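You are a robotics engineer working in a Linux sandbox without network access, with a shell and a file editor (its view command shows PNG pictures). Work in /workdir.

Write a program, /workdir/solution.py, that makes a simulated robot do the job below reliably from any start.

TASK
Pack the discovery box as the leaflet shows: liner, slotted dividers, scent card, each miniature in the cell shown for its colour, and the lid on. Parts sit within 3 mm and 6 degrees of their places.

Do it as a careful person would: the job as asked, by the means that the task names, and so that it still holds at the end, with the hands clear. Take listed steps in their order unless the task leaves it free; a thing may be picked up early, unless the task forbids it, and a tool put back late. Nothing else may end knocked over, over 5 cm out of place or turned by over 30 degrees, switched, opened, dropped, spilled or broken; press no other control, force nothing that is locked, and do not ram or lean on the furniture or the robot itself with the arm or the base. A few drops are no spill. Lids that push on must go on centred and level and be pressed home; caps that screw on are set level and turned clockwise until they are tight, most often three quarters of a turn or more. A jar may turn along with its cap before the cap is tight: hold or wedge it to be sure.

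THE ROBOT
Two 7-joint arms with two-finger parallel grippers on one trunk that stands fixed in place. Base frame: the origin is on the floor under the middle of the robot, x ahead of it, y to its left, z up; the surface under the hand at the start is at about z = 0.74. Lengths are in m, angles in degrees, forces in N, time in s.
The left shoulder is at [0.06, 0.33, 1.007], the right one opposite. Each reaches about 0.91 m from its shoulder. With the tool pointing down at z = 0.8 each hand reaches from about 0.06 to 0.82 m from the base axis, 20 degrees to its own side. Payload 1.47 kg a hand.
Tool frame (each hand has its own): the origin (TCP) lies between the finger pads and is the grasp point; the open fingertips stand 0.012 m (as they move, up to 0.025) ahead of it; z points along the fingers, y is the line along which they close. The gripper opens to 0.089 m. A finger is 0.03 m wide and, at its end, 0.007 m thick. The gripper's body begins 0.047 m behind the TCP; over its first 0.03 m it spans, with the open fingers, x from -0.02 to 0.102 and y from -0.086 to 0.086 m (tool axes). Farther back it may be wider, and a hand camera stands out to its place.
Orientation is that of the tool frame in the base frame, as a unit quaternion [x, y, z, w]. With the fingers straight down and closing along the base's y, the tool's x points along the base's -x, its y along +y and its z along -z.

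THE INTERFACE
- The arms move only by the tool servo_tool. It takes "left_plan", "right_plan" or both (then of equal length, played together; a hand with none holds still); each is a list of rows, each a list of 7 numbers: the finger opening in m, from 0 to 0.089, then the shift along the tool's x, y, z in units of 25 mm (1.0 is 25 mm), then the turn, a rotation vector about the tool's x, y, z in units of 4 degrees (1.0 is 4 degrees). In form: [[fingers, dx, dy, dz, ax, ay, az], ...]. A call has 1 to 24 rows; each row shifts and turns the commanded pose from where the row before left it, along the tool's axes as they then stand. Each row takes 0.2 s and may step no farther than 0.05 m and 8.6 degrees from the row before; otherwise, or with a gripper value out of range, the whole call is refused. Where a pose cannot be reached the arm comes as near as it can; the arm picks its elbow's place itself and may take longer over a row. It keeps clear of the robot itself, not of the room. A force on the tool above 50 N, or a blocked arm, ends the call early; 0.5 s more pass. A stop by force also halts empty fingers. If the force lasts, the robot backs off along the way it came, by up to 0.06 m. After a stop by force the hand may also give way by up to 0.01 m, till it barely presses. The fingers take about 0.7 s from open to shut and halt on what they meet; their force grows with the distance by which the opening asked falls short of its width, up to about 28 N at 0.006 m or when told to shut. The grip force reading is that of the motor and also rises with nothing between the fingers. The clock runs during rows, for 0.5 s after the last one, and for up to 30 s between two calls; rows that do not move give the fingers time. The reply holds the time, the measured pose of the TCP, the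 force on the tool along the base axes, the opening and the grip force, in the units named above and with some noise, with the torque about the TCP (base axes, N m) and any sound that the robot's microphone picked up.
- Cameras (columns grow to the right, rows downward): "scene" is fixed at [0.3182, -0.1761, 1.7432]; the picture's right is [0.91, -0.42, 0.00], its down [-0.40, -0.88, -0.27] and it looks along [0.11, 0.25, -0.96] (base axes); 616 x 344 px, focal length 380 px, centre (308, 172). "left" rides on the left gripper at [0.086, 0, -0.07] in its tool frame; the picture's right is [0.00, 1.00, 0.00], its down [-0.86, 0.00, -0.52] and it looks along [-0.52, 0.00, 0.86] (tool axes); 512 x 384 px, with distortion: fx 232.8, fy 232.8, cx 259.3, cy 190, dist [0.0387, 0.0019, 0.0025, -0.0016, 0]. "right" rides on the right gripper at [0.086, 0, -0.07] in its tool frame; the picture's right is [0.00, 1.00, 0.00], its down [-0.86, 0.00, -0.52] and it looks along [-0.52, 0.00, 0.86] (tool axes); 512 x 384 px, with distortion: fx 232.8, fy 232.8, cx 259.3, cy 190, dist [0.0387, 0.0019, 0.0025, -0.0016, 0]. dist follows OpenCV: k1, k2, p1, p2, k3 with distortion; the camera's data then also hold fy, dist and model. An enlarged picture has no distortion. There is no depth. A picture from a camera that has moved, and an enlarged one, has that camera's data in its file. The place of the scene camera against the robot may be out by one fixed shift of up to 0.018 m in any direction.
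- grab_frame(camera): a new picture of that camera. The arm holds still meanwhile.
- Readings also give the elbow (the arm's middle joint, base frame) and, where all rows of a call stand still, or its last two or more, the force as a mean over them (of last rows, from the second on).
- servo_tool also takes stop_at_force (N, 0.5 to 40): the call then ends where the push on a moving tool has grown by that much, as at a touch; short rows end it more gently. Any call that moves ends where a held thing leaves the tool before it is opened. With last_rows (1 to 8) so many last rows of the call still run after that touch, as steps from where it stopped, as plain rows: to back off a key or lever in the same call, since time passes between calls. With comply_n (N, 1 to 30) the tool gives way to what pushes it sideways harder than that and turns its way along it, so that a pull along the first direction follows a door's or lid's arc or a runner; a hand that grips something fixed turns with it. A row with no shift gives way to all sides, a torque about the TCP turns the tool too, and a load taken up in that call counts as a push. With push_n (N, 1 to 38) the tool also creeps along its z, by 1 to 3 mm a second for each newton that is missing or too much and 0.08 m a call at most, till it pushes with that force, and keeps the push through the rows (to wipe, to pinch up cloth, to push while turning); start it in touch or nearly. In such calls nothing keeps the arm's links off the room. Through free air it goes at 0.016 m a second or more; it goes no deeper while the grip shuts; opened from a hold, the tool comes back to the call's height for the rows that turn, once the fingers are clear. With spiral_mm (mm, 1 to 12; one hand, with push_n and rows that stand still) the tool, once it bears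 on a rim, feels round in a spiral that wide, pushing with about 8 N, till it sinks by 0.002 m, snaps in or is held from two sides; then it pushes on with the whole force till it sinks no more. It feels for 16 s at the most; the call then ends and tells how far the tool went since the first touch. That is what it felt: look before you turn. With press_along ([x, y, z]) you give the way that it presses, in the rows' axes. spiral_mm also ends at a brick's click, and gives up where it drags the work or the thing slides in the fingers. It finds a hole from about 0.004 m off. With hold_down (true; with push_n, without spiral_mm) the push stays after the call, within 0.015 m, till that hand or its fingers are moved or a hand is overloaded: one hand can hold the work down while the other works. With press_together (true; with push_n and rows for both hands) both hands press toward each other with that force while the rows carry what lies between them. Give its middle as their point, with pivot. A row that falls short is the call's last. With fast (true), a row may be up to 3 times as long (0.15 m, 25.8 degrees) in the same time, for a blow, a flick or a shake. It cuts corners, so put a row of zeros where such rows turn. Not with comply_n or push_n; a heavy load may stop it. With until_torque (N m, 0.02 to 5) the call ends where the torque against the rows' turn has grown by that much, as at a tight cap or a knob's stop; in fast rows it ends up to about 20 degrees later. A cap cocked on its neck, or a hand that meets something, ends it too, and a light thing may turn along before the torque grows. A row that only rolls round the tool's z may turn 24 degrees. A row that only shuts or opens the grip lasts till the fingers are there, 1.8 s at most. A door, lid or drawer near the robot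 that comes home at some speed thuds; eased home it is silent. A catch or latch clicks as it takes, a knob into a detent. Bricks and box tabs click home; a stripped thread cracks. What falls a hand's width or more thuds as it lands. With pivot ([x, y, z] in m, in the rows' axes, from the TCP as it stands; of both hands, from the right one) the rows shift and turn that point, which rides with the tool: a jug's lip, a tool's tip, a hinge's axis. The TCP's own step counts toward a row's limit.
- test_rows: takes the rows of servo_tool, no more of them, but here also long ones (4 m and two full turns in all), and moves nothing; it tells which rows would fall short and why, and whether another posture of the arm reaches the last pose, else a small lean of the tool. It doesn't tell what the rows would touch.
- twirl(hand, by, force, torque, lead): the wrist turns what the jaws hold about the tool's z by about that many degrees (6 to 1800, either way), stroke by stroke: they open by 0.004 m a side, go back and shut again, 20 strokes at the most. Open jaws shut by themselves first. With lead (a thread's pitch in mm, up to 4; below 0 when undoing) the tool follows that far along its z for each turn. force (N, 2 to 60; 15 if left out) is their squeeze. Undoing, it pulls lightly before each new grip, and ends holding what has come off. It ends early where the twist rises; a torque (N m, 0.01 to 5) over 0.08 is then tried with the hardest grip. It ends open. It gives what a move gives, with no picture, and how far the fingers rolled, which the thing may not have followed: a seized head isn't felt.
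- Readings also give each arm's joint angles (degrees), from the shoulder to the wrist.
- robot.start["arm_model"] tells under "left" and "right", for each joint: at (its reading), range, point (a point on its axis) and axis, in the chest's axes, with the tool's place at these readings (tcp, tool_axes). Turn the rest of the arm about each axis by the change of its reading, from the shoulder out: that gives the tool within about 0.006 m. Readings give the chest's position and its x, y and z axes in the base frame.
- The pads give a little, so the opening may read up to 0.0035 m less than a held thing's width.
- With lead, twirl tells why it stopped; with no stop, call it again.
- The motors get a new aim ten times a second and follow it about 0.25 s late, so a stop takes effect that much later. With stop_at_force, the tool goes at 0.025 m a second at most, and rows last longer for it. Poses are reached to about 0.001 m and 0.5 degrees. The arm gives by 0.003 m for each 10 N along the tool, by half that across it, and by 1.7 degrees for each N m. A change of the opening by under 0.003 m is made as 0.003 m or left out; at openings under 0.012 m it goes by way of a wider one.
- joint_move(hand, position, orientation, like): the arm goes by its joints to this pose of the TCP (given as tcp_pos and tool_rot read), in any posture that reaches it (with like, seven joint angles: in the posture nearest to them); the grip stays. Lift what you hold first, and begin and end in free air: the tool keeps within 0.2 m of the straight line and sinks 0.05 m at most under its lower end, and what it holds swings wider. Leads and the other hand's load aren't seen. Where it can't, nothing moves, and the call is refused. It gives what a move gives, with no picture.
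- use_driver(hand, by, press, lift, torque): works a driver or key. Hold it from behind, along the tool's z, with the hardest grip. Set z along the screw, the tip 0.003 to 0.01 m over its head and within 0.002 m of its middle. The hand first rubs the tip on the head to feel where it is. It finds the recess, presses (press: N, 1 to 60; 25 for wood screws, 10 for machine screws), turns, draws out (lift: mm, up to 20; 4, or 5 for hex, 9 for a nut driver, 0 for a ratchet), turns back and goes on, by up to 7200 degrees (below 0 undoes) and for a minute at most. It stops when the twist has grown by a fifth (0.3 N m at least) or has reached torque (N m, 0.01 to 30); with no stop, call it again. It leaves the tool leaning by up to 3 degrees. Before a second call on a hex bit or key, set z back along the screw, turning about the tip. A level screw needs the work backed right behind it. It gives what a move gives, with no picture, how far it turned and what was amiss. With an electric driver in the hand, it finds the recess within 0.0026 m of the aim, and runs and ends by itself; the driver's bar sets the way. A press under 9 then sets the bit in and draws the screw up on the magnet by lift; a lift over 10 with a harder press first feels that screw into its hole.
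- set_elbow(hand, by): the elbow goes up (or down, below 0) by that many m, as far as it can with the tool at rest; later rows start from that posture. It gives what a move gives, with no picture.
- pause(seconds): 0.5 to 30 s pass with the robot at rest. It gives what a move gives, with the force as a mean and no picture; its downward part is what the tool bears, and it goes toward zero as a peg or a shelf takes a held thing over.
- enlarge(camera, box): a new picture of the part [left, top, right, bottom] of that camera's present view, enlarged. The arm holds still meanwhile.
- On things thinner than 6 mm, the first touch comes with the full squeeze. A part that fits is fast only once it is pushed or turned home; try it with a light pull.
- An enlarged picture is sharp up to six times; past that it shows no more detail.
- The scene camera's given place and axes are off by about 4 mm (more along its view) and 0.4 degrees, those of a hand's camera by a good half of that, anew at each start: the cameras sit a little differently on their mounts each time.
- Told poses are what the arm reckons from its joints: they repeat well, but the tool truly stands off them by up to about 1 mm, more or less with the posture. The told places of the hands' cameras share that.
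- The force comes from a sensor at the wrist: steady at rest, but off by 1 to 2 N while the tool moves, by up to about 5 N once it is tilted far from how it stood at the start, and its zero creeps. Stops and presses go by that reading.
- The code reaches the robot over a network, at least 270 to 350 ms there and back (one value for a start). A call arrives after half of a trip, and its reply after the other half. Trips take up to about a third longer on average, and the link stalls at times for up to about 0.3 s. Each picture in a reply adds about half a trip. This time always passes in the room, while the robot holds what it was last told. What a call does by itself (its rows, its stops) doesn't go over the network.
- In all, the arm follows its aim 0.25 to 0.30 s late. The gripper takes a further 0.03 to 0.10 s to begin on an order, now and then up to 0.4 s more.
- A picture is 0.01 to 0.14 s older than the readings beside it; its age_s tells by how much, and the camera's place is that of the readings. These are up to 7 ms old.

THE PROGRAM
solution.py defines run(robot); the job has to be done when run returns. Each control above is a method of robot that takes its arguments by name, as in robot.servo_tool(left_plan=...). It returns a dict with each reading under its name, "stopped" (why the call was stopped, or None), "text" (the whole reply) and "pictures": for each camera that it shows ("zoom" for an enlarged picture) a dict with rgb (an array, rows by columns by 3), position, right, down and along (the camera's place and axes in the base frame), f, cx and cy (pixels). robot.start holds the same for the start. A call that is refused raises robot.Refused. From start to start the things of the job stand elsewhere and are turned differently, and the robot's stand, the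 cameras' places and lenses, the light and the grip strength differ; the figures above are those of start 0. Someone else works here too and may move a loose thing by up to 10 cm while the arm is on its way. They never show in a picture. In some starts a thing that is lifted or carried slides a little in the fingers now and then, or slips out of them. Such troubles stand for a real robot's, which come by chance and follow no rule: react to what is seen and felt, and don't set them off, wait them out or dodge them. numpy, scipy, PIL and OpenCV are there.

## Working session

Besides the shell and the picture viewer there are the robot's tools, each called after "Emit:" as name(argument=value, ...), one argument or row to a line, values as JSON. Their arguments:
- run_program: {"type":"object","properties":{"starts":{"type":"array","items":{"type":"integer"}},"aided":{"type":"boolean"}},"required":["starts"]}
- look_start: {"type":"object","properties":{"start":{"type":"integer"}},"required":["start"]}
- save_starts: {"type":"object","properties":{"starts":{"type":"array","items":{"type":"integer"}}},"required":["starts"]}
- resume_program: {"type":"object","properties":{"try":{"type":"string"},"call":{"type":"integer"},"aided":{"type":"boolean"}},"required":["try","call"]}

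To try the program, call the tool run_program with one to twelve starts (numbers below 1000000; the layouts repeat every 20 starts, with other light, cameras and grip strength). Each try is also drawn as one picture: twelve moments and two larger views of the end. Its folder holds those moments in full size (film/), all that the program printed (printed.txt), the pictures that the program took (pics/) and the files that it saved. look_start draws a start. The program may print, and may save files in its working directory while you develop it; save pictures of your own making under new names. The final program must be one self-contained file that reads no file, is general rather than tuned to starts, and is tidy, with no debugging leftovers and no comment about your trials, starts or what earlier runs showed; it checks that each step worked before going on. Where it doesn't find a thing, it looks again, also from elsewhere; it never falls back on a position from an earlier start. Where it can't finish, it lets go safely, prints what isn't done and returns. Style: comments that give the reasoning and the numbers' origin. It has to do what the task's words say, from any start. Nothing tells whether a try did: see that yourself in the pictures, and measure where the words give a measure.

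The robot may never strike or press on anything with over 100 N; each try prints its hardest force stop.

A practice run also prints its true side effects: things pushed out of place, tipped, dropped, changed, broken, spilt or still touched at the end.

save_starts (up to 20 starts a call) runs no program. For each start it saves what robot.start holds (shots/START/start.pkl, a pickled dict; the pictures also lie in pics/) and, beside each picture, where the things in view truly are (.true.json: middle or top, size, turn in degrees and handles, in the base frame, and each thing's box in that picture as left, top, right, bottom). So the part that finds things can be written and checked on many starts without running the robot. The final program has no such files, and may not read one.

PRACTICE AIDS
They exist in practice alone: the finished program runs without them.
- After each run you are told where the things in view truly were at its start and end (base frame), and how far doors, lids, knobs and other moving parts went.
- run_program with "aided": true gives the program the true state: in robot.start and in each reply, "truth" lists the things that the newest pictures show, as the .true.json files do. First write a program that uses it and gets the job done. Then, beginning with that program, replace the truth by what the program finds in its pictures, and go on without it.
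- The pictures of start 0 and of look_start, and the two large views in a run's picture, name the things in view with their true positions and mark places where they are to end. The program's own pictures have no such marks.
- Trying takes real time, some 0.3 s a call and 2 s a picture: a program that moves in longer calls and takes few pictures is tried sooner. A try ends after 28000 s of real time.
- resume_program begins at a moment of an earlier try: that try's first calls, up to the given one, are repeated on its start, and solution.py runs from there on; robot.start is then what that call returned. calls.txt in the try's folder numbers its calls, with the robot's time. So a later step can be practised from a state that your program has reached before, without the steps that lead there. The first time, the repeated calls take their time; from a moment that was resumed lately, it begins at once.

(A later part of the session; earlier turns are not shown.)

```bash
cd /workdir && sed -n 1,520p src/e_job.py
```

```text
# ---------------------------------------------------------------- the bench: what is where

def cheapest(options):
    """Of tuples that begin with a cost, the one with the lowest."""
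    return min(options, key=lambda option: option[0], default=(np.inf,))


def insist(step, *arguments):
    """Try a step up to three times."""
    for _ in range(2):
        try:
            return step(*arguments)
        except Lost:
            raise
        except Trouble as trouble:
            print(f"Trouble: {trouble}.")
    return step(*arguments)


class Bench:
    """The things on the table, and moving the arms among them."""

    def __init__(self, robot):
        self.arms = self.left, self.right = Arm(robot, "left"), Arm(robot, "right")
        self.leaflet, self.lid = Thing("leaflet", Leaflet()), Thing("lid", Lid())
        self.box, self.liner = Thing("box", Box()), Thing("liner", Liner())
        self.plates = []
        self.rack = Thing("rack", Rack(self.plates))
        self.plates += [Thing(name, shape, upright(0, y, z), self.rack) for name, shape, y, z in (
            ("first black divider", BLACK_DIVIDER, -60, 12),
            ("second black divider", BLACK_DIVIDER, -30, 12),
            ("first yellow divider", YELLOW_DIVIDER, 0, 12),
            ("second yellow divider", YELLOW_DIVIDER, 30, 12), ("scent card", CARD, 60, 4))]
        self.card = self.plates[-1]
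        self.slots = {plate: plate.local for plate in self.plates}
        self.miniatures = {c: Thing(c + " miniature", Miniature(c)) for c in SCENTS}
        # In this order they are spotted: what is found first rules out its place for the rest.
        self.things = [self.leaflet, self.lid, self.box, self.rack, self.liner,
                       *self.miniatures.values(), *self.plates]
        self.base = self.box  # what the next part is set into or onto
        self.table = self.bare = None

    def around(self, thing):
        """The other things whose places are known and that no hand holds."""
        return [other for other in self.things
                if other is not thing and other.known and other.carrier not in self.arms]

    def on_table(self, points):
        return (self.table.inset(points) > 8) & (self.leaflet.inset(points) < 0)

    def strain(self, arm, T):
        """How awkward a tool pose is: about 0.1 if easy, infinite if it cannot be done."""
        lean = 180 - tilt_of(T)
        slack = min(arm.slack(T), arm.slack(raised(T, max(CARRY - T[2, 3], 0))))
        if slack < 6 or lean > 100 or abs(arm.roll(T)) > 150 or (room := self.leaflet_room(T)) < 4:
            return np.inf
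        # What stands beyond our table is unknown, so a low hand should not hang over its edge.
        hand = apply(T, hand_points(OPEN))
        overhang = -self.table.inset(hand[hand[:, 2] < TABLE + 140]).min(initial=0)
        across = max(-arm.mirror * T[1, 3], 0)
        mishaps = sum(is_near(T, old, 25, 20) for old in arm.mishaps)
        return ((arm.roll(T) / 130) ** 4 + 8 / slack + overhang / 30 + across / 300
                + max(18 - room, 0) / 2 + 6 * mishaps)

    def effort(self, arm, thing, T, grip):
        """The strain of gripping a thing at T, and more the nearer the hand comes to all else."""
        tool = T @ grip
        hand = apply(tool, hand_points(thing.shape.span(grip) + 8))
        if 180 - tilt_of(tool) > 62 or hand[:, 2].min() < TABLE + 2:
            return np.inf
        cost = self.strain(arm, tool)
        if cost < np.inf and thing.carrier is not self.rack:
            room = min(other.distance(hand) for other in self.around(thing))
            cost += np.interp(room, (-10, 0, 3, 10), (40, 6, 1, 0))
        return cost

    def leaflet_room(self, T):
        """How far the hand stays from the leaflet's board and what props it up."""
        x, y, z = apply(inverse(self.leaflet.pose @ Leaflet.board) @ T, hand_points(OPEN)).T
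        return np.maximum.reduce([abs(x) - 210, -y, z - 300]).min()

    def go(self, arm, goal, opening=None):
        """Take an arm somewhere over the table, with the other one out of its way. An arm that
        has wound itself up to a joint's limit gets there from its rest posture."""
        for other in self.arms:
            if other is not arm or (arm.twist > 150 and not arm.load):
                self.park(other)
        try:
            self.travel(arm, goal, opening)
        except Short:
            self.park(arm, force=True)
            arm.mishaps.append(goal)
            self.travel(arm, goal, opening)
            arm.mishaps.pop()

    def travel(self, arm, goal, opening=None):
        """Rise to carrying height, cross over and come down; if the leaflet is in the way, cross
        by way of a point nearer to the robot."""
        up, over = (raised(T, max(CARRY - T[2, 3], 0)) for T in (arm.aim, goal))
        route = [up, over, goal]
        if self.table and min(map(self.leaflet_room, arm.path(up, over, arm.joints[6], 30)[0])) < 15:
            nearer = up.copy()
            nearer[:3, 3] = (self.leaflet.pose[0, 3] - 200, (up[1, 3] + over[1, 3]) / 2, CARRY + 40)
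            route.insert(1, nearer)
        arm.move(*route, opening=opening)

    def park(self, arm, force=False):
        if difference(arm.aim, arm.rest)[0] > 10:
            try:
                self.travel(arm, arm.rest)
            except Short:
                if arm.pose[2, 3] < CARRY - 10:  # too low for a move by the joints
                    raise
                force = True
            force = force or arm.twist > 90
        if force:
            arm.untwist()


class Lookout(Bench):
    """Finding things with the hands' cameras."""

    def picture(self, arm, points=None):
        view = arm.picture(points)
        view.solids += arm.load.solids() if arm.load else []
        return view

    def overview(self, shift=0.0):
        """Views that cover the whole table, taken with the free hands."""
        views = []
        for arm in self.arms:
            if not arm.load:
                m = arm.mirror
                for x, y, lean in ((380, 270, 20), (630, 250, 30), (460 + 40 * m, 0, 30 + 5 * m)):
                    self.go(arm, tool_down((x - shift, y * m, TABLE + 330), 180, lean), OPEN)
                    views.append(arm.picture())
        return views

    def survey(self, shift=0.0):
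        """Spot all that stands on the table before the work begins."""
        chart = TableMap(self.overview(shift), *WORKPLACE)
        self.table = Thing("table", *chart.slab("wood", True, 42, 0))
        loose = [thing for thing in self.things if thing.carrier is None]
        for i, thing in enumerate(loose):
            self.spot(thing, chart, loose[:i], thing.shape.turns)
        # What is not wood, mat or the place of a part is someone else's thing: keep 45 from it.
        mat = ndimage.binary_opening(chart.layer("mat", 0) > 0.7, np.ones((21, 21)))
        mat = ndimage.binary_dilation(mat, iterations=25)
        ours = chart.layer("wood", 0) + chart.layer("mat", 0) * mat > 0.6
        for thing in self.around(self.leaflet):
            ours |= thing.inset(chart.points) > -30
        ours = ndimage.binary_closing(ours, iterations=2)
        self.bare = chart.points[ndimage.distance_transform_edt(ours) * chart.cell > 45][::23]
        return [thing.name for thing in loose if not thing.known]

    def spot(self, thing, chart, others, turns):
        """Update a thing's pose from its colour pattern, away from the others' places."""
        allowed = self.table.inset(chart.points) > (60 if thing is self.leaflet else 5)
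        for other in others:
            if other is not thing and other.known and other.carrier is None:
                allowed &= other.inset(chart.points) < -8
        T, score = chart.spot(thing.shape, allowed, turns)
        if score < 0.3:
            return False
        thing.pose = raised(T, 1 + (Box.floor if self.box.carrier is thing else 0))
        return True

    def spot_near(self, thing, view, radius, turns):
        middle, reach = thing.pose[:2, 3], radius + np.abs(thing.shape.extent[:, 0]).max() + 40
        before = thing.pose
        if self.spot(thing, TableMap([view], middle - reach, middle + reach), self.things[:5], turns) \
                and np.linalg.norm(thing.pose[:2, 3] - middle) < radius:
            return True
        thing.pose = before
        return False

    def viewpoints(self, point, arm, distance, leans=(0, 55)):
        """Tool poses for looking at a point, as (strain, pose). Upright or leaning by 55, the
        camera looks down at 27 degrees off the vertical."""
        found = []
        for yaw, lean in itertools.product(range(0, 360, 30), leans):
            T = arm.looking_at(point, distance + 0.8 * lean, yaw, lean)
            found.append((self.strain(arm, T) + lean / 100, T))
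        return [option for option in found if option[0] < np.inf]

    def look_round(self, point, distance, radius, count):
        """Views of a point from several sides, by the free hand that gets round it best."""
        def ease(arm):
            return sum(1 / (1 + cost) for cost, _ in self.viewpoints(point, arm, distance))
        arm = max((arm for arm in self.arms if not arm.load), key=ease)
        views, options = [], self.viewpoints(point, arm, distance)

        def likeness_of_ray(T):
            return max((unit(apply(T, arm.mount[:3, 3]) - point) @ unit(view.eye - point)
                        for view in views), default=0)
        while options and len(views) < count:
            _, index = cheapest((cost + 12 * likeness_of_ray(T) + difference(T, arm.aim)[1] / 300, i)
                                for i, (cost, T) in enumerate(options))
            with contextlib.suppress(Short):  # another side will do
                self.go(arm, options.pop(index)[1], OPEN)
                views.append(arm.picture(point + corners_of(np.zeros((2, 3)), radius)))
        return views

    def measure(self, thing, arm):
        """Fit a thing from where the hand is. Returns the view, or None if it isn't there."""
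        shape, before = thing.shape, thing.pose
        view = self.picture(arm, thing.corners(25))
        turns = shape.turns if shape.symmetry == 4 else yaw_of(before) + np.arange(-8, 9, 2)
        self.spot_near(thing, view, 25, turns)  # glare may hide its colour; then start from before
        best = fit_turned([view], shape, [thing.pose @ upright(yaw=turn) for turn in shape.guesses],
                          shape.spread)
        thing.pose = best.pose if best.merit > 0.6 else before
        return view if best.merit > 0.6 else None

    def look_at(self, thing, arms, distance, tried=()):
        """Take the first arm that can to an easy, untried viewpoint. Returns the arm, or None."""
        cost, *choice = cheapest(
            (cost + rank + sum(difference(T, old)[1] < 45 for old in tried), arm, T)
            for rank, arm in enumerate(arms) if not arm.load
            for cost, T in self.viewpoints(thing.middle, arm, distance))
        if cost == np.inf:
            return None
        self.go(*choice, OPEN)
        return choice[0]

    def locate(self, thing, arms):
        """Measure a large thing from close by. If it is not where it was, look round there from
        higher up, and then over the whole table. Returns the close view."""
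        tried = []
        for attempt in range(5):
            arm = self.look_at(thing, arms, 250, tried)
            if arm:
                tried.append(arm.aim)
                view = self.measure(thing, arm)
                if view:
                    return view
                print(f"The {thing.name} is not where it was; looking for it.")
                self.look_at(thing, [arm], 380)
                if attempt != 2 and self.spot_near(thing, self.picture(arm), 150, thing.shape.turns):
                    continue
            chart = TableMap(self.overview(20 * attempt), *WORKPLACE)
            self.spot(thing, chart, self.things[:5], thing.shape.turns)
        raise Lost(f"the {thing.name} was not found")

    def locate_in_rack(self, plate, arms):
        """A plate has 3 of play along its slot and leans a little, so it gets a fit of its own."""
        plate.local = self.slots[plate]
        view = self.locate(self.rack, arms)
        view.solids += [(self.rack.pose, Rack.extent)]
        view.solids += [solid for other in self.plates if other is not plate
                        and other.carrier is self.rack for solid in other.solids()]
        result = fit([view], plate.shape, plate.pose, (1.5, 0.5, 0.2, 1.5, 0.2, 0.7),
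                     plate.pose @ upright(z=12))
        if result.matched < 0.6:
            plate.ride_on(None)
            raise Trouble(f"the {plate.name} is not in its slot")
        plate.pose = result.pose

    def locate_fallen(self, thing, seat):
        """Seek a plate, the liner or the lid in any attitude: where it fell, then round there,
        then all over the table. A clear fit ends the search; else the best one counts."""
        shape, fell, best = thing.shape, thing.middle, Fit(None)
        seeds = [self.base.pose @ seat @ upright(yaw=turn) for turn in (0, 180)]
        if thing in self.slots:
            seeds.append(self.rack.pose @ self.slots[thing])
        if lies_flat(thing):
            seeds.append(thing.pose)
        for attempt in range(3):
            points = [fell]
            if attempt:
                views = self.look_round(fell, 320, 300, 3) if attempt == 1 else self.overview()
                region = (fell, 220, 4) if attempt == 1 else (self.table.middle, 550, 6)
                found = ColourSpace(views, *region, self.around(thing), self.on_table).search(shape, 60)
                points = [apply(T, shape.extent.mean(0)) for T in found[:3]]
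            for point in points:
                best = max(best, self.examine_fallen(thing, point, seeds), key=lambda result: result.merit)
                if best.merit > 0.74 - 0.05 * attempt:
                    thing.pose = best.pose
                    return
        raise Lost(f"the {thing.name} was not found")

    def examine_fallen(self, thing, point, seeds):
        """Look at a place from three sides and fit the thing there. If it lies off the middle of
        the views, look again."""
        shape = thing.shape
        for _ in range(2):
            views = self.look_round(point, 220, 90, 3)
            if len(views) < 3:
                return Fit(None)
            result = fit_loose(ColourSpace(views, point, 110, 2.5, self.around(thing), self.on_table),
                               shape, seeds)
            before, point = point, apply(result.pose, shape.extent.mean(0))
            if result.merit < 0.6 or np.linalg.norm((point - before)[:2]) < 40:
                break
        if thing in self.plates and (slots_show(views, shape, result.pose) if shape.slotted
                                     else heading_shows(views, result.pose)) < 0:
            result.pose = result.pose @ shape.upside_down
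        return result

    def locate_miniature(self, thing, arms):
        """One view is enough for a miniature that still stands where it stood. Any other is
        sought by its colour, first nearby and then all over the table, in any attitude."""
        if thing.settled:
            arm = self.look_at(thing, arms, 200)
            if arm and self.measure(thing, arm):
                return
            print(f"The {thing.name} is not as it was; looking for it.")
        middle, examined, best = thing.middle, [], Fit(None)
        for attempt in range(3):
            if attempt == 0:
                views, region = self.look_round(middle, 320, 300, 3), (middle[:2] - 190, middle[:2] + 190)
            else:
                views, region = self.overview(40 * attempt - 40), WORKPLACE
            enough = 0.56 - 0.08 * attempt  # a label in the shade looks like wood and matches less
            for point in self.blobs(thing, views, region)[:3]:
                if best.merit < enough and sum(np.linalg.norm(point - old) < 20 for old in examined) < 2:
                    examined.append(point)
                    best = max(best, self.examine(thing, point), key=lambda result: result.merit)
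            if best.merit >= enough:
                thing.pose = best.pose
                thing.settled = tilt_of(thing.pose) < 5 and self.box.inset(thing.middle) < 0
                return
        raise Lost(f"the {thing.name} was not found")

    def blobs(self, thing, views, region):
        """Where a miniature may be by its colour, the likeliest places first. Other parts and
        the leaflet's drawings have such colours too."""
        axes = [np.arange(low, high, 3.0)
                for low, high in zip((*region[0], TABLE), (*region[1], TABLE + 95))]
        points = np.stack(np.meshgrid(*axes, indexing="ij"), -1)
        score = colour_blobs(views, thing.shape.colour, points) if views else 0 * points[..., 0]
        peaks = (score == ndimage.maximum_filter(score, 15)) & (score > 0.03)
        merit = score[peaks] * np.exp(-np.linalg.norm(points[peaks] - thing.middle, axis=1) / 300)
        return [point for point in points[peaks][np.argsort(-merit)]
                if self.table.inset(point) > 0 and self.leaflet.inset(point) < 10
                and all(other.distance(point, other.shape.solids) > 8 for other in self.around(thing))]

    def examine(self, thing, point):
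        """Look at a place from three sides and fit the miniature there, if it is there. In a
        cell too little of it shows for a fit, but the cell tells its pose."""
        views, colour = self.look_round(point, 210, 55, 3), thing.shape.colour
        if len(views) < 3:
            return Fit(None)
        for cell in CELLS if self.base is self.liner else ():
            if cap_shows(views, colour, self.liner.pose @ upright(*cell)) > 0.7:
                return Fit(self.liner.pose @ upright(*cell), 1, 100)
        result = fit_fallen(views, thing.shape, point)
        return result if cap_shows(views, colour, result.pose) > 0.5 else Fit(None)

    def calibrate(self, arm):
        """A hand's camera sits up to 6 mm off its told place. Views of one thing from several
        sides, upright and leaning, only agree once that is allowed for."""
        def ease(thing):  # the box's rounded, glossy rim is the hardest to measure
            return (sum(cost < 1 for cost, _ in self.viewpoints(thing.middle, arm, 250))
                    - 8 * (thing is self.box))
        for thing in sorted((self.liner, self.lid, self.box), key=ease, reverse=True):
            views, used = [self.locate(thing, [arm])], [arm.aim]
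            for lean in (0, 0, 55, 55):
                cost, *view = cheapest((60 * cost - min(difference(T, old)[1] for old in used), T)
                                       for cost, T in self.viewpoints(thing.middle, arm, 250, [lean]))
                if cost < 30:
                    self.go(arm, *view)
                    used += view
                    views.append(self.picture(arm, thing.corners(12)))
            result = fit_mount(views, thing.shape, thing.pose)
            if result:
                arm.mount_error, thing.pose = result
                return
        raise Trouble(f"the {arm.side} camera could not be calibrated")

    def read_leaflet(self):
        """The colours of the nine cells, row by row from the card, out of the drawing "from above"."""
        plan = self.leaflet.pose @ Leaflet.plan
        for yaw, lean in ((0, 75), (15, 68), (-15, 68), (0, 55)):
            _, arm, T = cheapest((self.strain(arm, T), arm, T) for arm in self.arms
                                 for T in [arm.looking_at(plan[:3, 3], 300, yaw_of(plan) - 90 + yaw, lean)])
            self.go(arm, T)
            colours = colours_drawn(arm.picture(plan[:3, 3] + corners_of(np.zeros((2, 3)), 45)), plan)
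            if colours:
                return colours
        raise Trouble("the leaflet could not be read")

    def view_of_load(self, arm):
        """A picture of as much of the load as the fingers leave to be seen."""
        corners = apply(arm.load.local, corners_of(arm.load.shape.extent, 6))
        return arm.picture(apply(arm.pose, [*corners[corners[:, 0] > -30], (0, 0, 10)]))

    def measure_held(self, arm, view, doubtful):
        """Fit the load, which may have slid or turned between the pads. Where it does not stand
        out from what lies behind it, a second picture with another background settles it."""
        thing, tool, view.solids = arm.load, arm.pose, arm.solids()
        guess, pads = thing.pose, tool @ pose((0, 0, finger_tip(arm.gap) - 6))
        spread = np.array([1.2, 0.6, 1.2, 0.3, 1.2, 2.5 if thing.shape.symmetry == 4 else 0.4])
        best = fit([view], thing.shape, guess, spread, pads)
        if best.matched < 0.88 or doubtful:
            arm.move(min((upright(x, y, 10) @ arm.aim for x in (-85, 85) for y in (-85, 85)),
                         key=lambda T: self.strain(arm, T)))
            second = self.view_of_load(arm)
            second.pose, second.solids = view.pose, view.solids  # the load rides with the camera
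            best, wider = (fit([view, second], thing.shape, guess, spread * scale, pads)
                           for scale in (1, (3, 1, 3, 1, 4, 2)))
            best = wider if wider.matched > best.matched + 0.1 else best
        if best.matched > 0.55:
            thing.local = inverse(tool) @ best.pose
        if best.matched <= 0.55 or not thing.shape.suits(inverse(thing.local)):
            raise Trouble(f"the {thing.name} does not sit in the fingers as it should")

    def measure_base(self, arm):
        """Fit the box or liner from where the hand is. Returns the view, or None if it has gone."""
        view = self.picture(arm, self.base.corners(6))
        view.solids += [solid for thing in self.things if thing.carrier is self.base
                        for solid in thing.solids()]
        result = fit([view], self.base.shape, self.base.pose, (1.5, 1.5, 0.7, 0.5, 0.5, 0.8))
        if result.matched > 0.6:
            self.base.pose = result.pose
            return view
        return None


class Planner(Lookout):
    """Choosing the arm, the grip and the way round in which a part goes into its seat."""

    def best_seat(self, arm, shape, grip, seat):
        """The easiest of a seat's equal turns for a grip, as (strain, turned seat)."""
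        options = []
        for k in range(shape.symmetry):
            turned = seat @ upright(yaw=360 * k / shape.symmetry)
            cost = self.strain(arm, self.base.pose @ turned @ grip)
            if isinstance(shape, Miniature):
                # Next to the card there is room only for fingers that close along it.
                across = abs((turned @ grip)[1, 1])
                cost += np.inf if seat[1, 3] > 30 and across > 0.3 else across * (1 - across) * 4
            options.append((cost, turned))
        return cheapest(options)

    def direct_plans(self, thing, T, seat):
        """All ways to take a thing from T to a seat in one go, as (cost, arm, grip)."""
        for arm, lean in itertools.product(self.arms, thing.shape.leans):
            for grip in thing.shape.grips(lean) if lean <= thing.shape.seating_lean else ():
                cost = self.effort(arm, thing, T, grip)
                if cost < np.inf:
                    yield cost + self.best_seat(arm, thing.shape, grip, seat)[0] + (lean / 10) ** 2, arm, grip

    def free_spots(self, thing, count):
        """Places of bare wood with room for a thing and the fingers; those first that both arms
        reach well."""
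        room = np.linalg.norm(np.ptp(thing.shape.extent, axis=0)) / 2 + 22
        spots = self.bare[self.table.inset(self.bare) > room]
        for other in self.around(thing):
            spots = spots[other.inset(spots) < -room]
        chosen = []
        for spot in spots[np.argsort(np.linalg.norm(spots - (450, 0, TABLE), axis=1))]:
            if len(chosen) < count and all(np.linalg.norm(spot - other) > 60 for other in chosen):
                chosen.append(spot)
        return chosen

    def relay_plans(self, thing, grips, attitudes, onward):
        """Ways to set a thing down on a free spot for a new grip, as (cost, arm, grip, place).
        onward(place) is what the rest will cost from there."""
        picks = sorted(((self.effort(arm, thing, thing.pose, grip) + extra, arm, grip)
                        for arm in self.arms for extra, grip in grips), key=lambda pick: pick[0])
        for spot, heading in itertools.product(self.free_spots(thing, 10), range(0, 360, 45)):
            for equals in attitudes:
                places = [upright(*spot, heading) @ attitude for attitude in equals]
                cost, *plan = cheapest((cost + self.effort(arm, thing, place, grip), arm, grip, place)
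                                       for cost, arm, grip in picks[:24] if cost < np.inf
                                       for place in places)
                if cost < np.inf:
                    yield cost + onward(places[0]), *plan

    def second_grips(self, shape, grip):
        """The grips by which the other hand can take over a plate that is held by `grip`."""
        return [other for other in shape.top_grips()
                if hands_fit(grip, shape.span(grip) + 8, other, 16)]

    def meetings(self, giver, taker):
        """Ways for the taker to get the giver's plate, as (cost, giver's pose, taker's pose). The
        hands meet in front of the robot, each pointing away from its own side."""
        shape, held = giver.load.shape, inverse(giver.load.local)
        for grip in self.second_grips(shape, held):
            apart = unit(grip[:3, 2] - held[:3, 2])
            aligned = np.eye(4)
            aligned[:3, :3] = Rotation.align_vectors([giver.mirror * Y], [apart])[0].as_matrix()
            for yaw, pitch in itertools.product(range(-60, 61, 30), range(0, 360, 20)):
                T = (upright(450, 0, TABLE + 210, yaw) @ pose(turn=(0, pitch, 0)) @ aligned
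                     @ pose(-shape.extent.mean(0)))
                hands = (giver, T @ held), (taker, T @ grip)
                yield (sum(self.strain(arm, tool) + (1 + tool[2, 2]) ** 2 for arm, tool in hands)
                       + abs(grip[0, 3]) / 20 + abs(yaw) / 100, T @ held, T @ grip)

    def plan(self, thing, seat):
        """Which arm takes a thing by which grip, and the place on the table where it has to be
        set down for a new grip (None if it can go straight to its seat)."""
        shape = thing.shape
        if thing in self.plates and thing.carrier is None:
            plans = [(self.effort(arm, thing, thing.pose, grip)
                      + (self.best_seat(arm, shape, grip, seat)[0] if shape.suits(grip) else 3), arm, grip, None)
                     for grip in shape.fallen_grips() if shape.suits(grip) or self.second_grips(shape, grip)
                     for arm in self.arms]
        elif isinstance(shape, Miniature) and tilt_of(thing.pose) > 12:
            # It is stood up at once if a grip allows that, else first laid down a better way round.
            def onward(place):
                return 0 if tilt_of(place) < 1 else 4 + min(
                    self.effort(arm, thing, place, grip) for arm in self.arms
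                    for grip in shape.fallen_grips() if grip[2, 2] < -0.5)
            plans = list(self.relay_plans(
                thing, [(0, grip) for grip in shape.fallen_grips()],
                [[np.eye(4)], [shape.lying @ upright(yaw=90 * k) for k in range(4)]], onward))
        else:
            plans = [(*plan, None) for plan in self.direct_plans(thing, thing.pose, seat)]
            if cheapest(plans)[0] > 2.5 and not isinstance(shape, Plate):
                @cache
                def from_spot(x, y):
                    return 2 + cheapest(self.direct_plans(thing, upright(x, y, TABLE), seat))[0]
                plans += self.relay_plans(
                    thing, [(lean / 50, grip) for lean in shape.leans for grip in shape.grips(lean)],
                    [[np.eye(4)]], lambda place: from_spot(*place[:2, 3]))
        cost, *plan = cheapest(plans)
        if cost == np.inf:
            raise Lost(f"the {thing.name} is out of reach")
```

```bash
cd /workdir && sed -n 520,1061p src/e_job.py
```

```text
            raise Lost(f"the {thing.name} is out of reach")
        return plan

    def likely_arms(self, thing, seat):
        """The arms, the one that will probably take the thing first."""
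        plans = list(self.direct_plans(thing, thing.pose, seat))
        return sorted(self.arms, key=lambda arm: min(
            [cost for cost, by, _ in plans if by is arm]
            + [9 + np.linalg.norm(thing.pose[:3, 3] - arm.shoulder)]))


# ---------------------------------------------------------------- a card that has fallen flat
# It cannot be pinched by its edges. It is pushed along until it stands out over the edge of the
# rack or the table, and there a finger gets under it.

# At this slant the gripper's body clears the table, and at this gap the upper finger the card.
SCOOP_SLANT, SCOOP_GAP = 48, 28
SCOOP_GRIPS = [upright(yaw=side) @ CARD.pinch((x, 0, z), 0, lean) @ upright(yaw=turn)
               for x, z, lean in ((0, 46, 0), (26, 46, 0), (0, 12, 180), (32, 12, 180),
                                  (30.5, 12, 90), (30.5, 29, 90), (30.5, 46, 90))
               for side in (0, 180) for turn in (0, 180)]  # each 12 over one of its edges


def lies_flat(thing):
    """Whether it is the card, and so flat that no hand could lie along it."""
    return thing.shape is CARD and abs(thing.pose[2, 2]) < 0.47


def scoop_poses(T, grip):
    """The hand stands ready, slides its lower finger under the edge of the card at T with 4 to
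    spare, and lifts that edge round the far one until the card lies nearly along the pads."""
    tool = T @ grip
    near, axis = apply(tool, (0, 0, finger_tip(1) - 12)), unit(np.cross(Z, tool[:3, 2]))
    rise = SCOOP_SLANT + np.degrees(np.arcsin(tool[2, 2]))
    under = pose(near, rise * axis) @ pose(-near) @ tool
    under = pose((SCOOP_GAP / 2 - 4) * np.cross(under[:3, 2], axis)) @ under
    across = 2 * (apply(T, CARD.extent.mean(0)) - near) @ tool[:3, 2] * tool[:3, 2]
    return [under @ pose((0, 0, -25))] + [pose(across - apply(pose(turn=angle * axis), across)) @ under
                                          for angle in np.linspace(0, rise - 4, 14)]


class Stroke:
    """A push with the flat of the shut fingers against one edge of the card, in steps of 5 and in
    a level frame at the card's middle. Set 22 off the middle (`side` 1 or -1), the 30 wide
    fingers steer it round a bend of radius 80."""
    rim = np.array([(x, y, 0) for x in np.linspace(-1, 1, 9) for y in np.linspace(-1, 1, 7)
                    if max(abs(x), abs(y)) == 1]) * (CARD.length / 2, CARD.height / 2, 0)

    def __init__(self, heading, side):
        turn, half = upright(yaw=heading), (CARD.height if heading % 180 else CARD.length) / 2
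        pivot = turn @ upright(0, -80 * side)
        self.motions = np.array([pivot @ upright(way * (not side), yaw=-side * np.degrees(way / 80))
                                 @ inverse(pivot) for way in range(0, 151, 5)])
        self.run_up = turn @ upright(-4) @ inverse(turn)
        self.tool = turn @ tool_down((-half - 7.5, 22 * side, finger_tip(0)), 90)
        tips = [(-half - back, 22 * side + y, 0) for back in (2, 11, 20) for y in (-15, 0, 15)]
        # The card's middle, the pushed point, the fingertips and the card's rim
        points = [(0, 0, 0), *apply(turn, [(-half, 22 * side, 0), *tips]), *self.rim]
        self.points = np.array([apply(motion, points) for motion in self.motions])


STROKES = [Stroke(heading, side) for side in (0, -1, 1) for heading in range(0, 360, 90)]


class Relief:
    """How high things stand over the table, blurred so that they tell from 4 away. What is higher
    than the rack counts as wider, since the hand widens upward."""

    def __init__(self, table, things):
        chart = TableMap([], *WORKPLACE)
        heights = np.where(table.inset(chart.points) > 0, 0, 99)
        heights[chart.points[..., 0] < table.corners()[:, 0].min() + 5] = 0  # the free edge
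        for thing in things:
            top = thing.corners()[:, 2].max() - TABLE
            inside = thing.inset(chart.points) > -np.clip((top - 22) / 4, 0, 20)
            heights = np.maximum(heights, inside * top)
        self.heights = ndimage.uniform_filter(heights, (5, 5))

    def at(self, points):
        columns, rows = np.moveaxis((points[..., :2] - WORKPLACE[0]) / TableMap.cell + 0.5, -1, 0).astype(int)
        return self.heights.flat[np.ravel_multi_index((rows, columns), self.heights.shape, "clip")]

    def allows(self, stroke, starts):
        """For each start and step, whether the stroke gets that far. The card must not get deeper
        into what is higher than it, and the fingers keep to one floor, from which they reach it."""
        heights = self.at(stroke.points[..., :2] @ starts[:, None, :2, :2].swapaxes(2, 3)
                          + starts[:, None, None, :2, 3])
        level, floor = heights[:, :1, 0], heights[..., 2:11].max(2)
        overlap = np.maximum(heights[..., 11:] - level[..., None], 0).sum(2)
        return np.logical_and.accumulate(
            (overlap < 1.1 * np.minimum.accumulate(overlap, 1) + 0.3) & (abs(floor - floor[:, :1]) < 0.7)
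            & (level - 3 < floor) & (floor < heights[..., :2].max(2) + 0.5), 1)

    def routes(self, start, support, most):
        """Ways to bring the card's middle to between 7 and 12 from its support's edge by at most
        so many strokes. A route is a list of (stroke, the card's poses during it). The search goes
        on from the 100 poses that promise the fewest strokes to the table's front."""
        waiting, seen = [(0, start, [])], np.zeros((90, 90, 18, 2), bool)
        for _ in range(10 * most):
            waiting.sort(key=lambda option: option[0])
            batch, waiting = waiting[:100], waiting[100:]
            starts = np.array([T for _, T, _ in batch]).reshape(-1, 4, 4)
            for stroke in STROKES:
                poses = starts[:, None] @ stroke.motions
                inset = support.inset(poses[..., :3, 3])
                # Poses within 14 mm and 10 degrees of each other count as one.
                heading = np.degrees(np.arctan2(poses[..., 1, 0], poses[..., 0, 0]))
                keys = np.dstack([poses[..., :2, 3] // 14, heading // 10, inset < 12]).astype(int) % seen.shape
                fresh = self.allows(stroke, starts) & (inset > 7) & ~seen[tuple(keys.T)].T
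                for k, step in np.argwhere(fresh):
                    if step and not seen[tuple(keys[k, step])]:
                        seen[tuple(keys[k, step])] = True
                        end, route = poses[k, step].copy(), [*batch[k][2], (stroke, starts[k], step)]
                        if len(route) < most:
                            waiting.append((len(route) + end[0, 3] / 120, end, route))
                        if inset[k, step] < 12:
                            yield [(leg, T @ leg.motions[:steps + 1]) for leg, T, steps in route]


class CardPlanner(Planner):
    def scoops(self, T, things, room):
        """Ways to scoop up the card from T with this much room, as (cost, arm, grip, poses)."""
        for grip in SCOOP_GRIPS:
            poses = scoop_poses(T, grip)
            hand = np.vstack([apply(poses[k], hand_points(SCOOP_GAP)) for k in (0, 1, -1)])
            if all(thing.distance(hand) > room for thing in things):
                for arm in self.arms:
                    cost = self.strain(arm, poses[0]) + self.strain(arm, poses[1])
                    if cost < np.inf:
                        yield cost + (not CARD.suits(grip)), arm, grip, poses

    def pushes(self, stroke, poses):
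        """Ways to make a stroke, as (cost, arm, tool poses)."""
        for arm, turn in itertools.product(self.arms, (0, 180)):
            tools = [T @ stroke.tool @ upright(yaw=turn) for T in (poses[0] @ stroke.run_up, *poses)]
            yield self.strain(arm, tools[0]) + self.strain(arm, tools[-1]), arm, tools

    def route(self, things, most):
        """The easiest of the first few routes among the things to where the card can be scooped
        up, or None. Its first stroke is at the height of the floor under the fingers."""
        T, middle = self.card.pose, self.card.middle
        start = upright(*middle, np.degrees(np.arctan2(T[1, 0], T[0, 0])))
        support = self.rack if self.rack.inset(middle) > 0 else self.table
        relief, options = Relief(self.table, things), []
        for route in relief.routes(start, support, most):
            cost = cheapest(self.scoops(route[-1][1][-1] @ inverse(start) @ T, [support, *things], 4))[0]
            if cost < np.inf:
                cost += sum(2 + cheapest(self.pushes(*leg))[0] for leg in route)
            options += [(cost, route)] if cost < np.inf else []
            if len(options) == 6:
                break
        if not options:
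            return None
        stroke, poses = (route := cheapest(options)[1])[0]
        poses[:, 2, 3] = TABLE + relief.at(apply(start, stroke.points[0, 2:11])).max()
        return route


# ---------------------------------------------------------------- the job

# The seats leave 0.5 to 1 of play, about what the arm errs by: where it is blocked, try beside.
# The camera is least sure along the tool's x, so that way comes first.
NUDGES = np.array([(0, 0), (0, 0), (-0.8, 0), (0.8, 0), (0, 0.8), (0, -0.8), (-1.6, 0), (1.6, 0),
                   (1.2, 1.2), (-1.2, -1.2), (1.2, -1.2), (-1.2, 1.2)])


class Packer(CardPlanner):
    def pick(self, arm, thing, grip):
        """Come down with the fingers 4.5 clear on each side, shut them and lift."""
        T, width = thing.pose @ grip, thing.shape.span(grip)
        up = unit(Z - T[2, 1] * T[:3, 1])  # as near to the vertical as the pads allow
        top = max(thing.corners()[:, 2].max(), TABLE + 62)  # nothing else stands higher than that
        hover = max(top + 8 - apply(T, hand_points(OPEN if width > 50 else width))[:, 2].min(), 20)
        self.go(arm, pose(hover * up) @ T, opening=width + 9)
        thing.settled, thing.taken_from = False, thing.pose
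        beyond = thing.shape.beyond(grip)
        if arm.feel_to(T, 4, 2.5) > 2:
            arm.mishaps.append(T)
            arm.move(pose(hover * up) @ T)
            raise Trouble(f"the fingers met something above the {thing.name}")
        if beyond:
            arm.feel_to(T @ pose((0, 0, beyond)), 2, 0.6)
        arm.grip(0)
        if not -3.5 < arm.gap - width < 1.5 or arm.gap < 0.5:
            arm.grip(max(arm.gap, width) + 8)
            arm.move(pose(hover * up) @ T)
            raise Trouble(f"the fingers missed the {thing.name}")
        # The pads centre and square it; only the hand's error along them stays.
        error = inverse(arm.pose) @ T
        arm.take(thing, pose(error[:3, 3] * (1, 0, 1), turn_of(error) * Y) @ inverse(grip))
        if arm.feel_to(raised(arm.aim, 20), 10, 4):
            raise Trouble(f"the {thing.name} did not come free")

    def hand_over(self, giver):
        """Pass a plate to the other hand, which takes it by its upper edge. Returns that arm."""
        thing, shape = giver.load, giver.load.shape
        taker, = (arm for arm in self.arms if arm is not giver)
        self.go(giver, raised(giver.aim, max(CARRY - giver.aim[2, 3], 0)))
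        if giver.load_width > 20:  # held by its edges it may have tipped, and its face shows well
            view = giver.picture(thing.corners(8))
            thing.pose = fit([view], shape, thing.pose, (1.5, 0.5, 1.5, 8, 3, 0.5),
                             giver.pose @ pose((0, 0, finger_tip(giver.gap)))).pose
            if slots_show([view], shape, thing.pose) < -0.1:
                thing.pose = thing.pose @ shape.upside_down
        cost, *poses = cheapest(self.meetings(giver, taker))
        if cost == np.inf:
            raise Trouble(f"the other hand has no room to take the {thing.name}")
        self.go(giver, poses[0])
        T = giver.pose @ inverse(poses[0]) @ poses[1]
        grip, ready = inverse(thing.pose) @ T, T @ pose((0, 0, -45))
        taker.mishaps.append(T)
        self.travel(taker, ready, opening=16)
        if taker.feel_to(T, 3, 2.5) < 2:
            taker.grip(0)
        if not 0.5 < taker.gap < 4:
            taker.grip(16)
            taker.move(ready)
            giver.grip(0)
            raise Trouble(f"the {taker.side} hand missed the {thing.name}")
        taker.mishaps.pop()
        giver.let_go(taker)
        taker.take(thing, inverse(grip))
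        giver.grip(giver.gap + 10)
        giver.move(giver.aim @ pose((0, 0, -60)))
        return taker

    def release(self, arm, carrier):
        arm.let_go(carrier)
        arm.grip(arm.gap + 6.5)
        arm.move(raised(arm.aim, 30))

    def set_down(self, arm, place):
        thing = arm.load

        def at(height):
            return raised(place, height) @ inverse(thing.local)
        self.go(arm, at(70))
        if arm.feel_to(at(16), 4, 4):  # it may hang lower than is known, but not by that much
            arm.move(at(70))
            self.bare = self.bare[np.linalg.norm(self.bare - place[:3, 3], axis=1) > 70]
            raise Trouble(f"the spot for the {thing.name} is not free")
        arm.feel_to(at(-8), 3, 1)
        self.release(arm, None)
        thing.pose, thing.settled = place, tilt_of(place) < 1

    def put_aside(self, arm):
        """Set the load down, the way it hangs, on whatever free spot the hand reaches, or else
        where it came from."""
        thing, grip = arm.load, inverse(arm.load.local)
        attitudes = [np.eye(4)]
        if isinstance(thing.shape, Miniature):
            attitudes += [thing.shape.lying @ upright(yaw=90 * k) for k in range(4)]
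        places = [(self.effort(arm, thing, place, grip) + tilt_of(place) / 30, place)
                  for spot in self.free_spots(thing, 12) for heading in range(0, 360, 30)
                  for place in upright(*spot, heading) @ attitudes]
        self.set_down(arm, cheapest(places + [(20, thing.taken_from)])[1])

    def shove(self, stroke, poses):
        """Make a stroke and measure the card anew. The fingers feel for the floor and then aim 0.8
        below it, which keeps them from riding over the card's 1 high edge."""
        _, arm, tools = cheapest(self.pushes(stroke, poses))
        self.go(arm, raised(tools[0], 65), opening=0)
        if not arm.feel_to(raised(tools[0], 10), 4, 4):
            arm.settle()
            arm.feel_to(raised(tools[0], -4), 2, 0.7)
        height = arm.pose[2, 3] - tools[0][2, 3]
        if height < 2.5:
            arm.play([raised(T, height - 0.8) for T in (tools[0], *tools)], stop_at_force=15)
            self.card.pose = arm.pose @ inverse(raised(tools[1], height)) @ self.card.pose
        else:
            arm.mishaps.append(tools[0])
        arm.move(raised(arm.aim, 65))
        views = self.look_round(self.card.middle, 220, 75, 2)
        result = fit(views, CARD, self.card.pose, (3, 1, 3, 1.5, 4, 1.5), self.card.pose @ upright(z=29))
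        if result.matched < 0.75:
            raise Trouble("the scent card has not gone where it was pushed")
        self.card.pose = result.pose

    def scoop(self, arm, grip, poses):
        self.go(arm, raised(poses[0], 60), opening=SCOOP_GAP)
        if not arm.feel_to(poses[0], 4, 4) and arm.feel_to(poses[1], 3, 2) < 2:
            arm.play(poses[2:])
            arm.grip(0)
        if not 0.5 < arm.gap < 3:
            arm.mishaps.append(poses[1])
            arm.move(poses[0], raised(poses[0], 60))
            raise Trouble("the fingers did not get under the scent card")
        arm.take(self.card, inverse(grip))
        arm.move(raised(arm.aim, 20))

    def clear_away(self, thing):
        """Move a miniature or the lid to a free spot."""
        (self.locate if thing is self.lid else self.locate_miniature)(thing, self.arms)
        cost, arm, grip = cheapest((self.effort(arm, thing, thing.pose, grip) + lean / 50, arm, grip)
                                   for arm in self.arms for lean in thing.shape.leans
                                   for grip in thing.shape.grips(lean))
        if cost == np.inf:
            raise Lost(f"the {thing.name} is in the way and out of reach")
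        self.pick(arm, thing, grip)
        self.put_aside(arm)

    def rescue_card(self):
        """Get the card from lying flat into a hand. Returns that arm."""
        # The cameras are calibrated by now, so a new chart is good to 2.
        chart = TableMap(self.overview(), *WORKPLACE)
        self.table = Thing("table", *chart.slab("wood", True, 42, 0))
        mat = Thing("mat", *chart.slab("mat", self.on_table(chart.points) & (self.box.inset(chart.points) < 0), 18, 2))
        fixed, movable = [self.rack, mat, self.box, self.leaflet], [self.lid, *self.miniatures.values()]
        for thing in movable:
            self.spot(thing, chart, self.things[:5], thing.shape.turns)
        for _ in range(15):
            cost, *scoop = cheapest(self.scoops(self.card.pose, [self.table, *fixed, *movable], 2))
            if cost < np.inf:
                self.scoop(*scoop)
                return scoop[0]
            route = self.route(fixed + movable, 5)
            if not route:
                route = self.route(fixed, 9)
                if not route:
                    break
                track = np.vstack([apply(T, stroke.points[0]) for stroke, poses in route for T in poses])
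                self.bare = self.bare[spatial.distance.cdist(self.bare, track).min(1) > 60]
                blocking = max(movable, key=lambda thing: thing.inset(track).max())
                if blocking.inset(track).max() > -12:
                    self.clear_away(blocking)
                    continue
            self.shove(*route[0])
        raise Lost("the scent card lies flat and cannot be pushed to an edge")

    def line_up(self, arm, seat, doubtful):
        """Hover over the seat and measure both it and the load. Returns the seat as it is used."""
        thing, shape = arm.load, arm.load.shape
        for _ in range(3):
            cost, turned = self.best_seat(arm, shape, inverse(thing.local), seat)
            if cost == np.inf:
                raise Trouble(f"the seat of the {thing.name} is out of this hand's reach")

            def hover():  # 10 over the card's top
                foot = self.base.pose @ turned
                return raised(foot, TABLE + 72 - foot[2, 3]) @ inverse(thing.local)
            self.go(arm, hover() @ pose(shape.peek))
            arm.settle()
            view = self.measure_base(arm)
            if view:
                self.measure_held(arm, view if shape.wide else self.view_of_load(arm), doubtful)
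                arm.move(hover())
                return turned
            self.locate(self.base, self.arms)
        raise Trouble(f"the {self.base.name} does not show under the {thing.name}")

    def lower(self, arm, home):
        """Feel down along the seat's own axis; a box with one corner on the mat leans by over a
        degree. Returns how far above home the load has stopped."""
        shape, axis = arm.load.shape, self.base.pose[:3, 2]
        stop = shape.stop_short(inverse(arm.load.local))

        def at(height):
            return pose(height * axis) @ home

        def height():
            return (arm.pose[:3, 3] - home[:3, 3]) @ axis

        def tipped(unloaded):
            """If only the liner's far wall meets the rim, 1.6 N tip it in the fingers. That is too
            little for a stop, but shows in the mean force at rest."""
            arm.settle()
            return arm.force[2] - unloaded[2] > 1
        arm.move(at(shape.mouth + 10))
        arm.settle()
        unloaded = arm.force
        if arm.feel_to(at(shape.mouth - 6), 4, 0.8) or (arm.load is self.liner and tipped(unloaded)):
            return height()
        if arm.feel_to(at(max(stop, 4)), 5, 2) < 1.5:
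            for force in (shape.push, shape.push + 3):
                if height() > stop + 2:
                    arm.feel_to(at(stop or -6), force, 0.7)
        return height()

    def insert(self, arm, seat):
        """Set the load into its seat, and let go if it has got there."""
        thing, shape = arm.load, arm.load.shape
        for attempt, nudge in enumerate(NUDGES * (1.5 if shape.wide else 1)):
            turned = self.line_up(arm, seat, doubtful=attempt > 1)
            height = self.lower(arm, self.base.pose @ turned @ inverse(thing.local) @ upright(*nudge))
            # What is well in is pushed the rest of the way: if it were wedged, pulling it out
            # would lift its seat. The mat lies 4 under the box's floor, so without a floor the
            # box has been moved.
            if -3 < height < max(shape.loose, 2.5) and (shape.wide or self.measure_base(arm)):
                self.release(arm, self.base)
                thing.local = turned
                if shape.loose and height > 2:
                    self.press(arm, thing, height)
                return
            # A slide in the fingers runs nearly along the camera's line of sight and is easily
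            # missed, but where the load has met the rim or the floor tells how low it hangs.
            slid = height - shape.mouth if height > shape.mouth - 3.5 else height if height < 14 else 0
            thing.pose = raised(thing.pose, -slid)
            arm.feel_to(pose((shape.mouth + 10 + slid - height) * self.base.pose[:3, 2]) @ arm.aim, 10, 4)
        raise Trouble(f"the {thing.name} does not go in")

    def press(self, arm, thing, height):
        """Push a thing home with shut fingers, harder if it stays more than 2 proud."""
        grip = min(thing.shape.grips(0), key=lambda grip: sum(difference(thing.pose @ grip, arm.aim)))
        T = raised(thing.pose @ grip, thing.shape.reach_down(grip))
        for force in (5, 10, 15):
            arm.move(raised(T, height + 12), opening=0)
            arm.feel_to(raised(T, -6), force, 1)
            height = arm.pose[2, 3] - T[2, 3]
            arm.move(raised(T, height + 30))
            if height < 2:
                break
        if not -3 < height < 15:  # it is not in its seat, or only loosely
            thing.ride_on(None)
            raise Trouble(f"the {thing.name} has not gone home")
        if height > 2.5:
            raise Lost(f"the {thing.name} is stuck {height:.0f} mm proud")

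    def is_seated(self, shape, T, seat):
        """Whether T is within 2.5 mm and 5 degrees of a seat, one way round or another."""
        return any(is_near(T, self.base.pose @ seat @ upright(yaw=turn), 2.5, 5)
                   for turn in range(0, 360, 360 // shape.symmetry))

    def fetch(self, thing, seat):
        """Find a thing and take it, with a grip that will do for its seat. Returns the arm, or
        None if the thing is found in its seat."""
        for _ in range(5):
            arms = self.likely_arms(thing, seat)
            if thing.carrier is self.rack:
                self.locate_in_rack(thing, arms)
            elif isinstance(thing.shape, Miniature):
                self.locate_miniature(thing, arms)
            elif thing.settled and thing not in self.plates:
                self.locate(thing, arms)
            else:
                self.locate_fallen(thing, seat)
            if self.is_seated(thing.shape, thing.pose, seat):
                thing.ride_on(self.base)
                return None
            if lies_flat(thing):
                return self.rescue_card()
            arm, grip, place = self.plan(thing, seat)
            self.pick(arm, thing, grip)
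            if place is None:
                return arm
            self.set_down(arm, place)
        raise Trouble(f"the {thing.name} gives no grip that suits its seat")

    def pack(self, thing, seat):
        """Fetch a thing and set it into its seat, starting afresh after each trouble."""
        for _ in range(8):
            try:
                for arm in self.arms:
                    if arm.load and arm.load not in self.plates:
                        self.put_aside(arm)
                arm = thing.carrier if thing.carrier in self.arms else self.fetch(thing, seat)
                if arm and thing in self.plates and not thing.shape.suits(inverse(thing.local)):
                    arm = self.hand_over(arm)
                if arm:
                    self.insert(arm, seat)
                return
            except Lost:
                raise
            except Trouble as trouble:
                print(f"Trouble: {trouble}.")
        raise Lost(f"the {thing.name} could not be packed")

    def prepare(self):
        """Find everything, read the leaflet and calibrate. Returns the cells' colours."""
        for arm in self.arms[::-1]:
            self.park(arm)
        if self.survey() and self.survey(40) and (missing := self.survey(-40)):
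            raise Lost(f"not found: {', '.join(missing)}")
        colours = insist(self.read_leaflet)
        for arm in self.arms[::-1]:
            insist(self.calibrate, arm)
        return colours

    def check_cells(self, colours):
        """Look into the box and pack again any miniature whose cap does not show in its cell."""
        views = self.look_round(self.liner.middle + 30 * Z, 230, 70, 3)
        for colour, cell in zip(colours, CELLS):
            thing = self.miniatures[colour]
            if cap_shows(views, colour, thing.pose) < 0.5:
                print(f"The {thing.name} does not show in its cell; looking again.")
                thing.ride_on(None)
                self.pack(thing, upright(*cell))

    def pack_level(self, thing, seat):
        """Pack the liner or the lid and look at it. Either only gets down and lies level if all
        its walls have gone past the rim below, and then it is centred to 1."""
        self.pack(thing, seat)
        result = fit(self.look_round(thing.middle, 250, 85, 2), thing.shape, thing.pose, thing.shape.spread)
        off = inverse(self.base.pose @ seat) @ result.pose
        if result.matched < 0.75 or not -4 < off[2, 3] < 2 or tilt_of(off) > 2:
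            thing.ride_on(None)
            raise Trouble(f"the {thing.name} does not show in its place")

    def work(self):
        colours = self.prepare()
        insist(self.locate, self.box, self.arms)
        # The box takes the liner either way round; the card's side goes where it is easy to reach.
        seats = [upright(yaw=yaw) @ upright(0, -Liner.offset, Box.floor) for yaw in (0, 180)]
        insist(self.pack_level, self.liner, min(seats, key=lambda seat: min(
            self.strain(self.left, self.box.pose @ seat @ upright(0, 56) @ grip)
            for grip in CARD.grips(0))))
        # From now on the liner is what is measured, and the box goes with it.
        self.liner.ride_on(None)
        self.box.ride_on(self.liner)
        self.base = self.liner
        half = Liner.pitch / 2
        seats = (upright(0, half), upright(0, -half), upright(half, yaw=90), upright(-half, yaw=90),
                 upright(0, np.mean(Liner.pocket)))
        for plate, seat in zip(self.plates, seats):
            self.pack(plate, seat)
        for colour, cell in zip(colours, CELLS):
            self.pack(self.miniatures[colour], upright(*cell))
        self.check_cells(colours)
        insist(self.pack_level, self.lid, upright(0, Liner.offset, Box.height - Box.floor))

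    def unpacked(self):
        liner = [] if self.base is self.liner else [self.liner]
        return liner + [thing for thing in (*self.plates, *self.miniatures.values(), self.lid)
                        if thing.carrier is not self.liner]

    def withdraw(self):
        """Leave with empty hands, well clear of everything."""
        for arm in sorted(self.arms, key=lambda arm: not arm.load):
            with contextlib.suppress(Trouble):
                if arm.load:
                    insist(self.put_aside, arm)
                self.park(arm)


def run(robot):
    packer = Packer(robot)
    try:
        packer.work()
        print("The box is packed and closed.")
    except (Trouble, robot.Refused) as trouble:
        names = ", ".join(thing.name for thing in packer.unpacked())
        print(f"Not done: {trouble}." + (f" Not packed: {names}." if names else ""))
    packer.withdraw()
```

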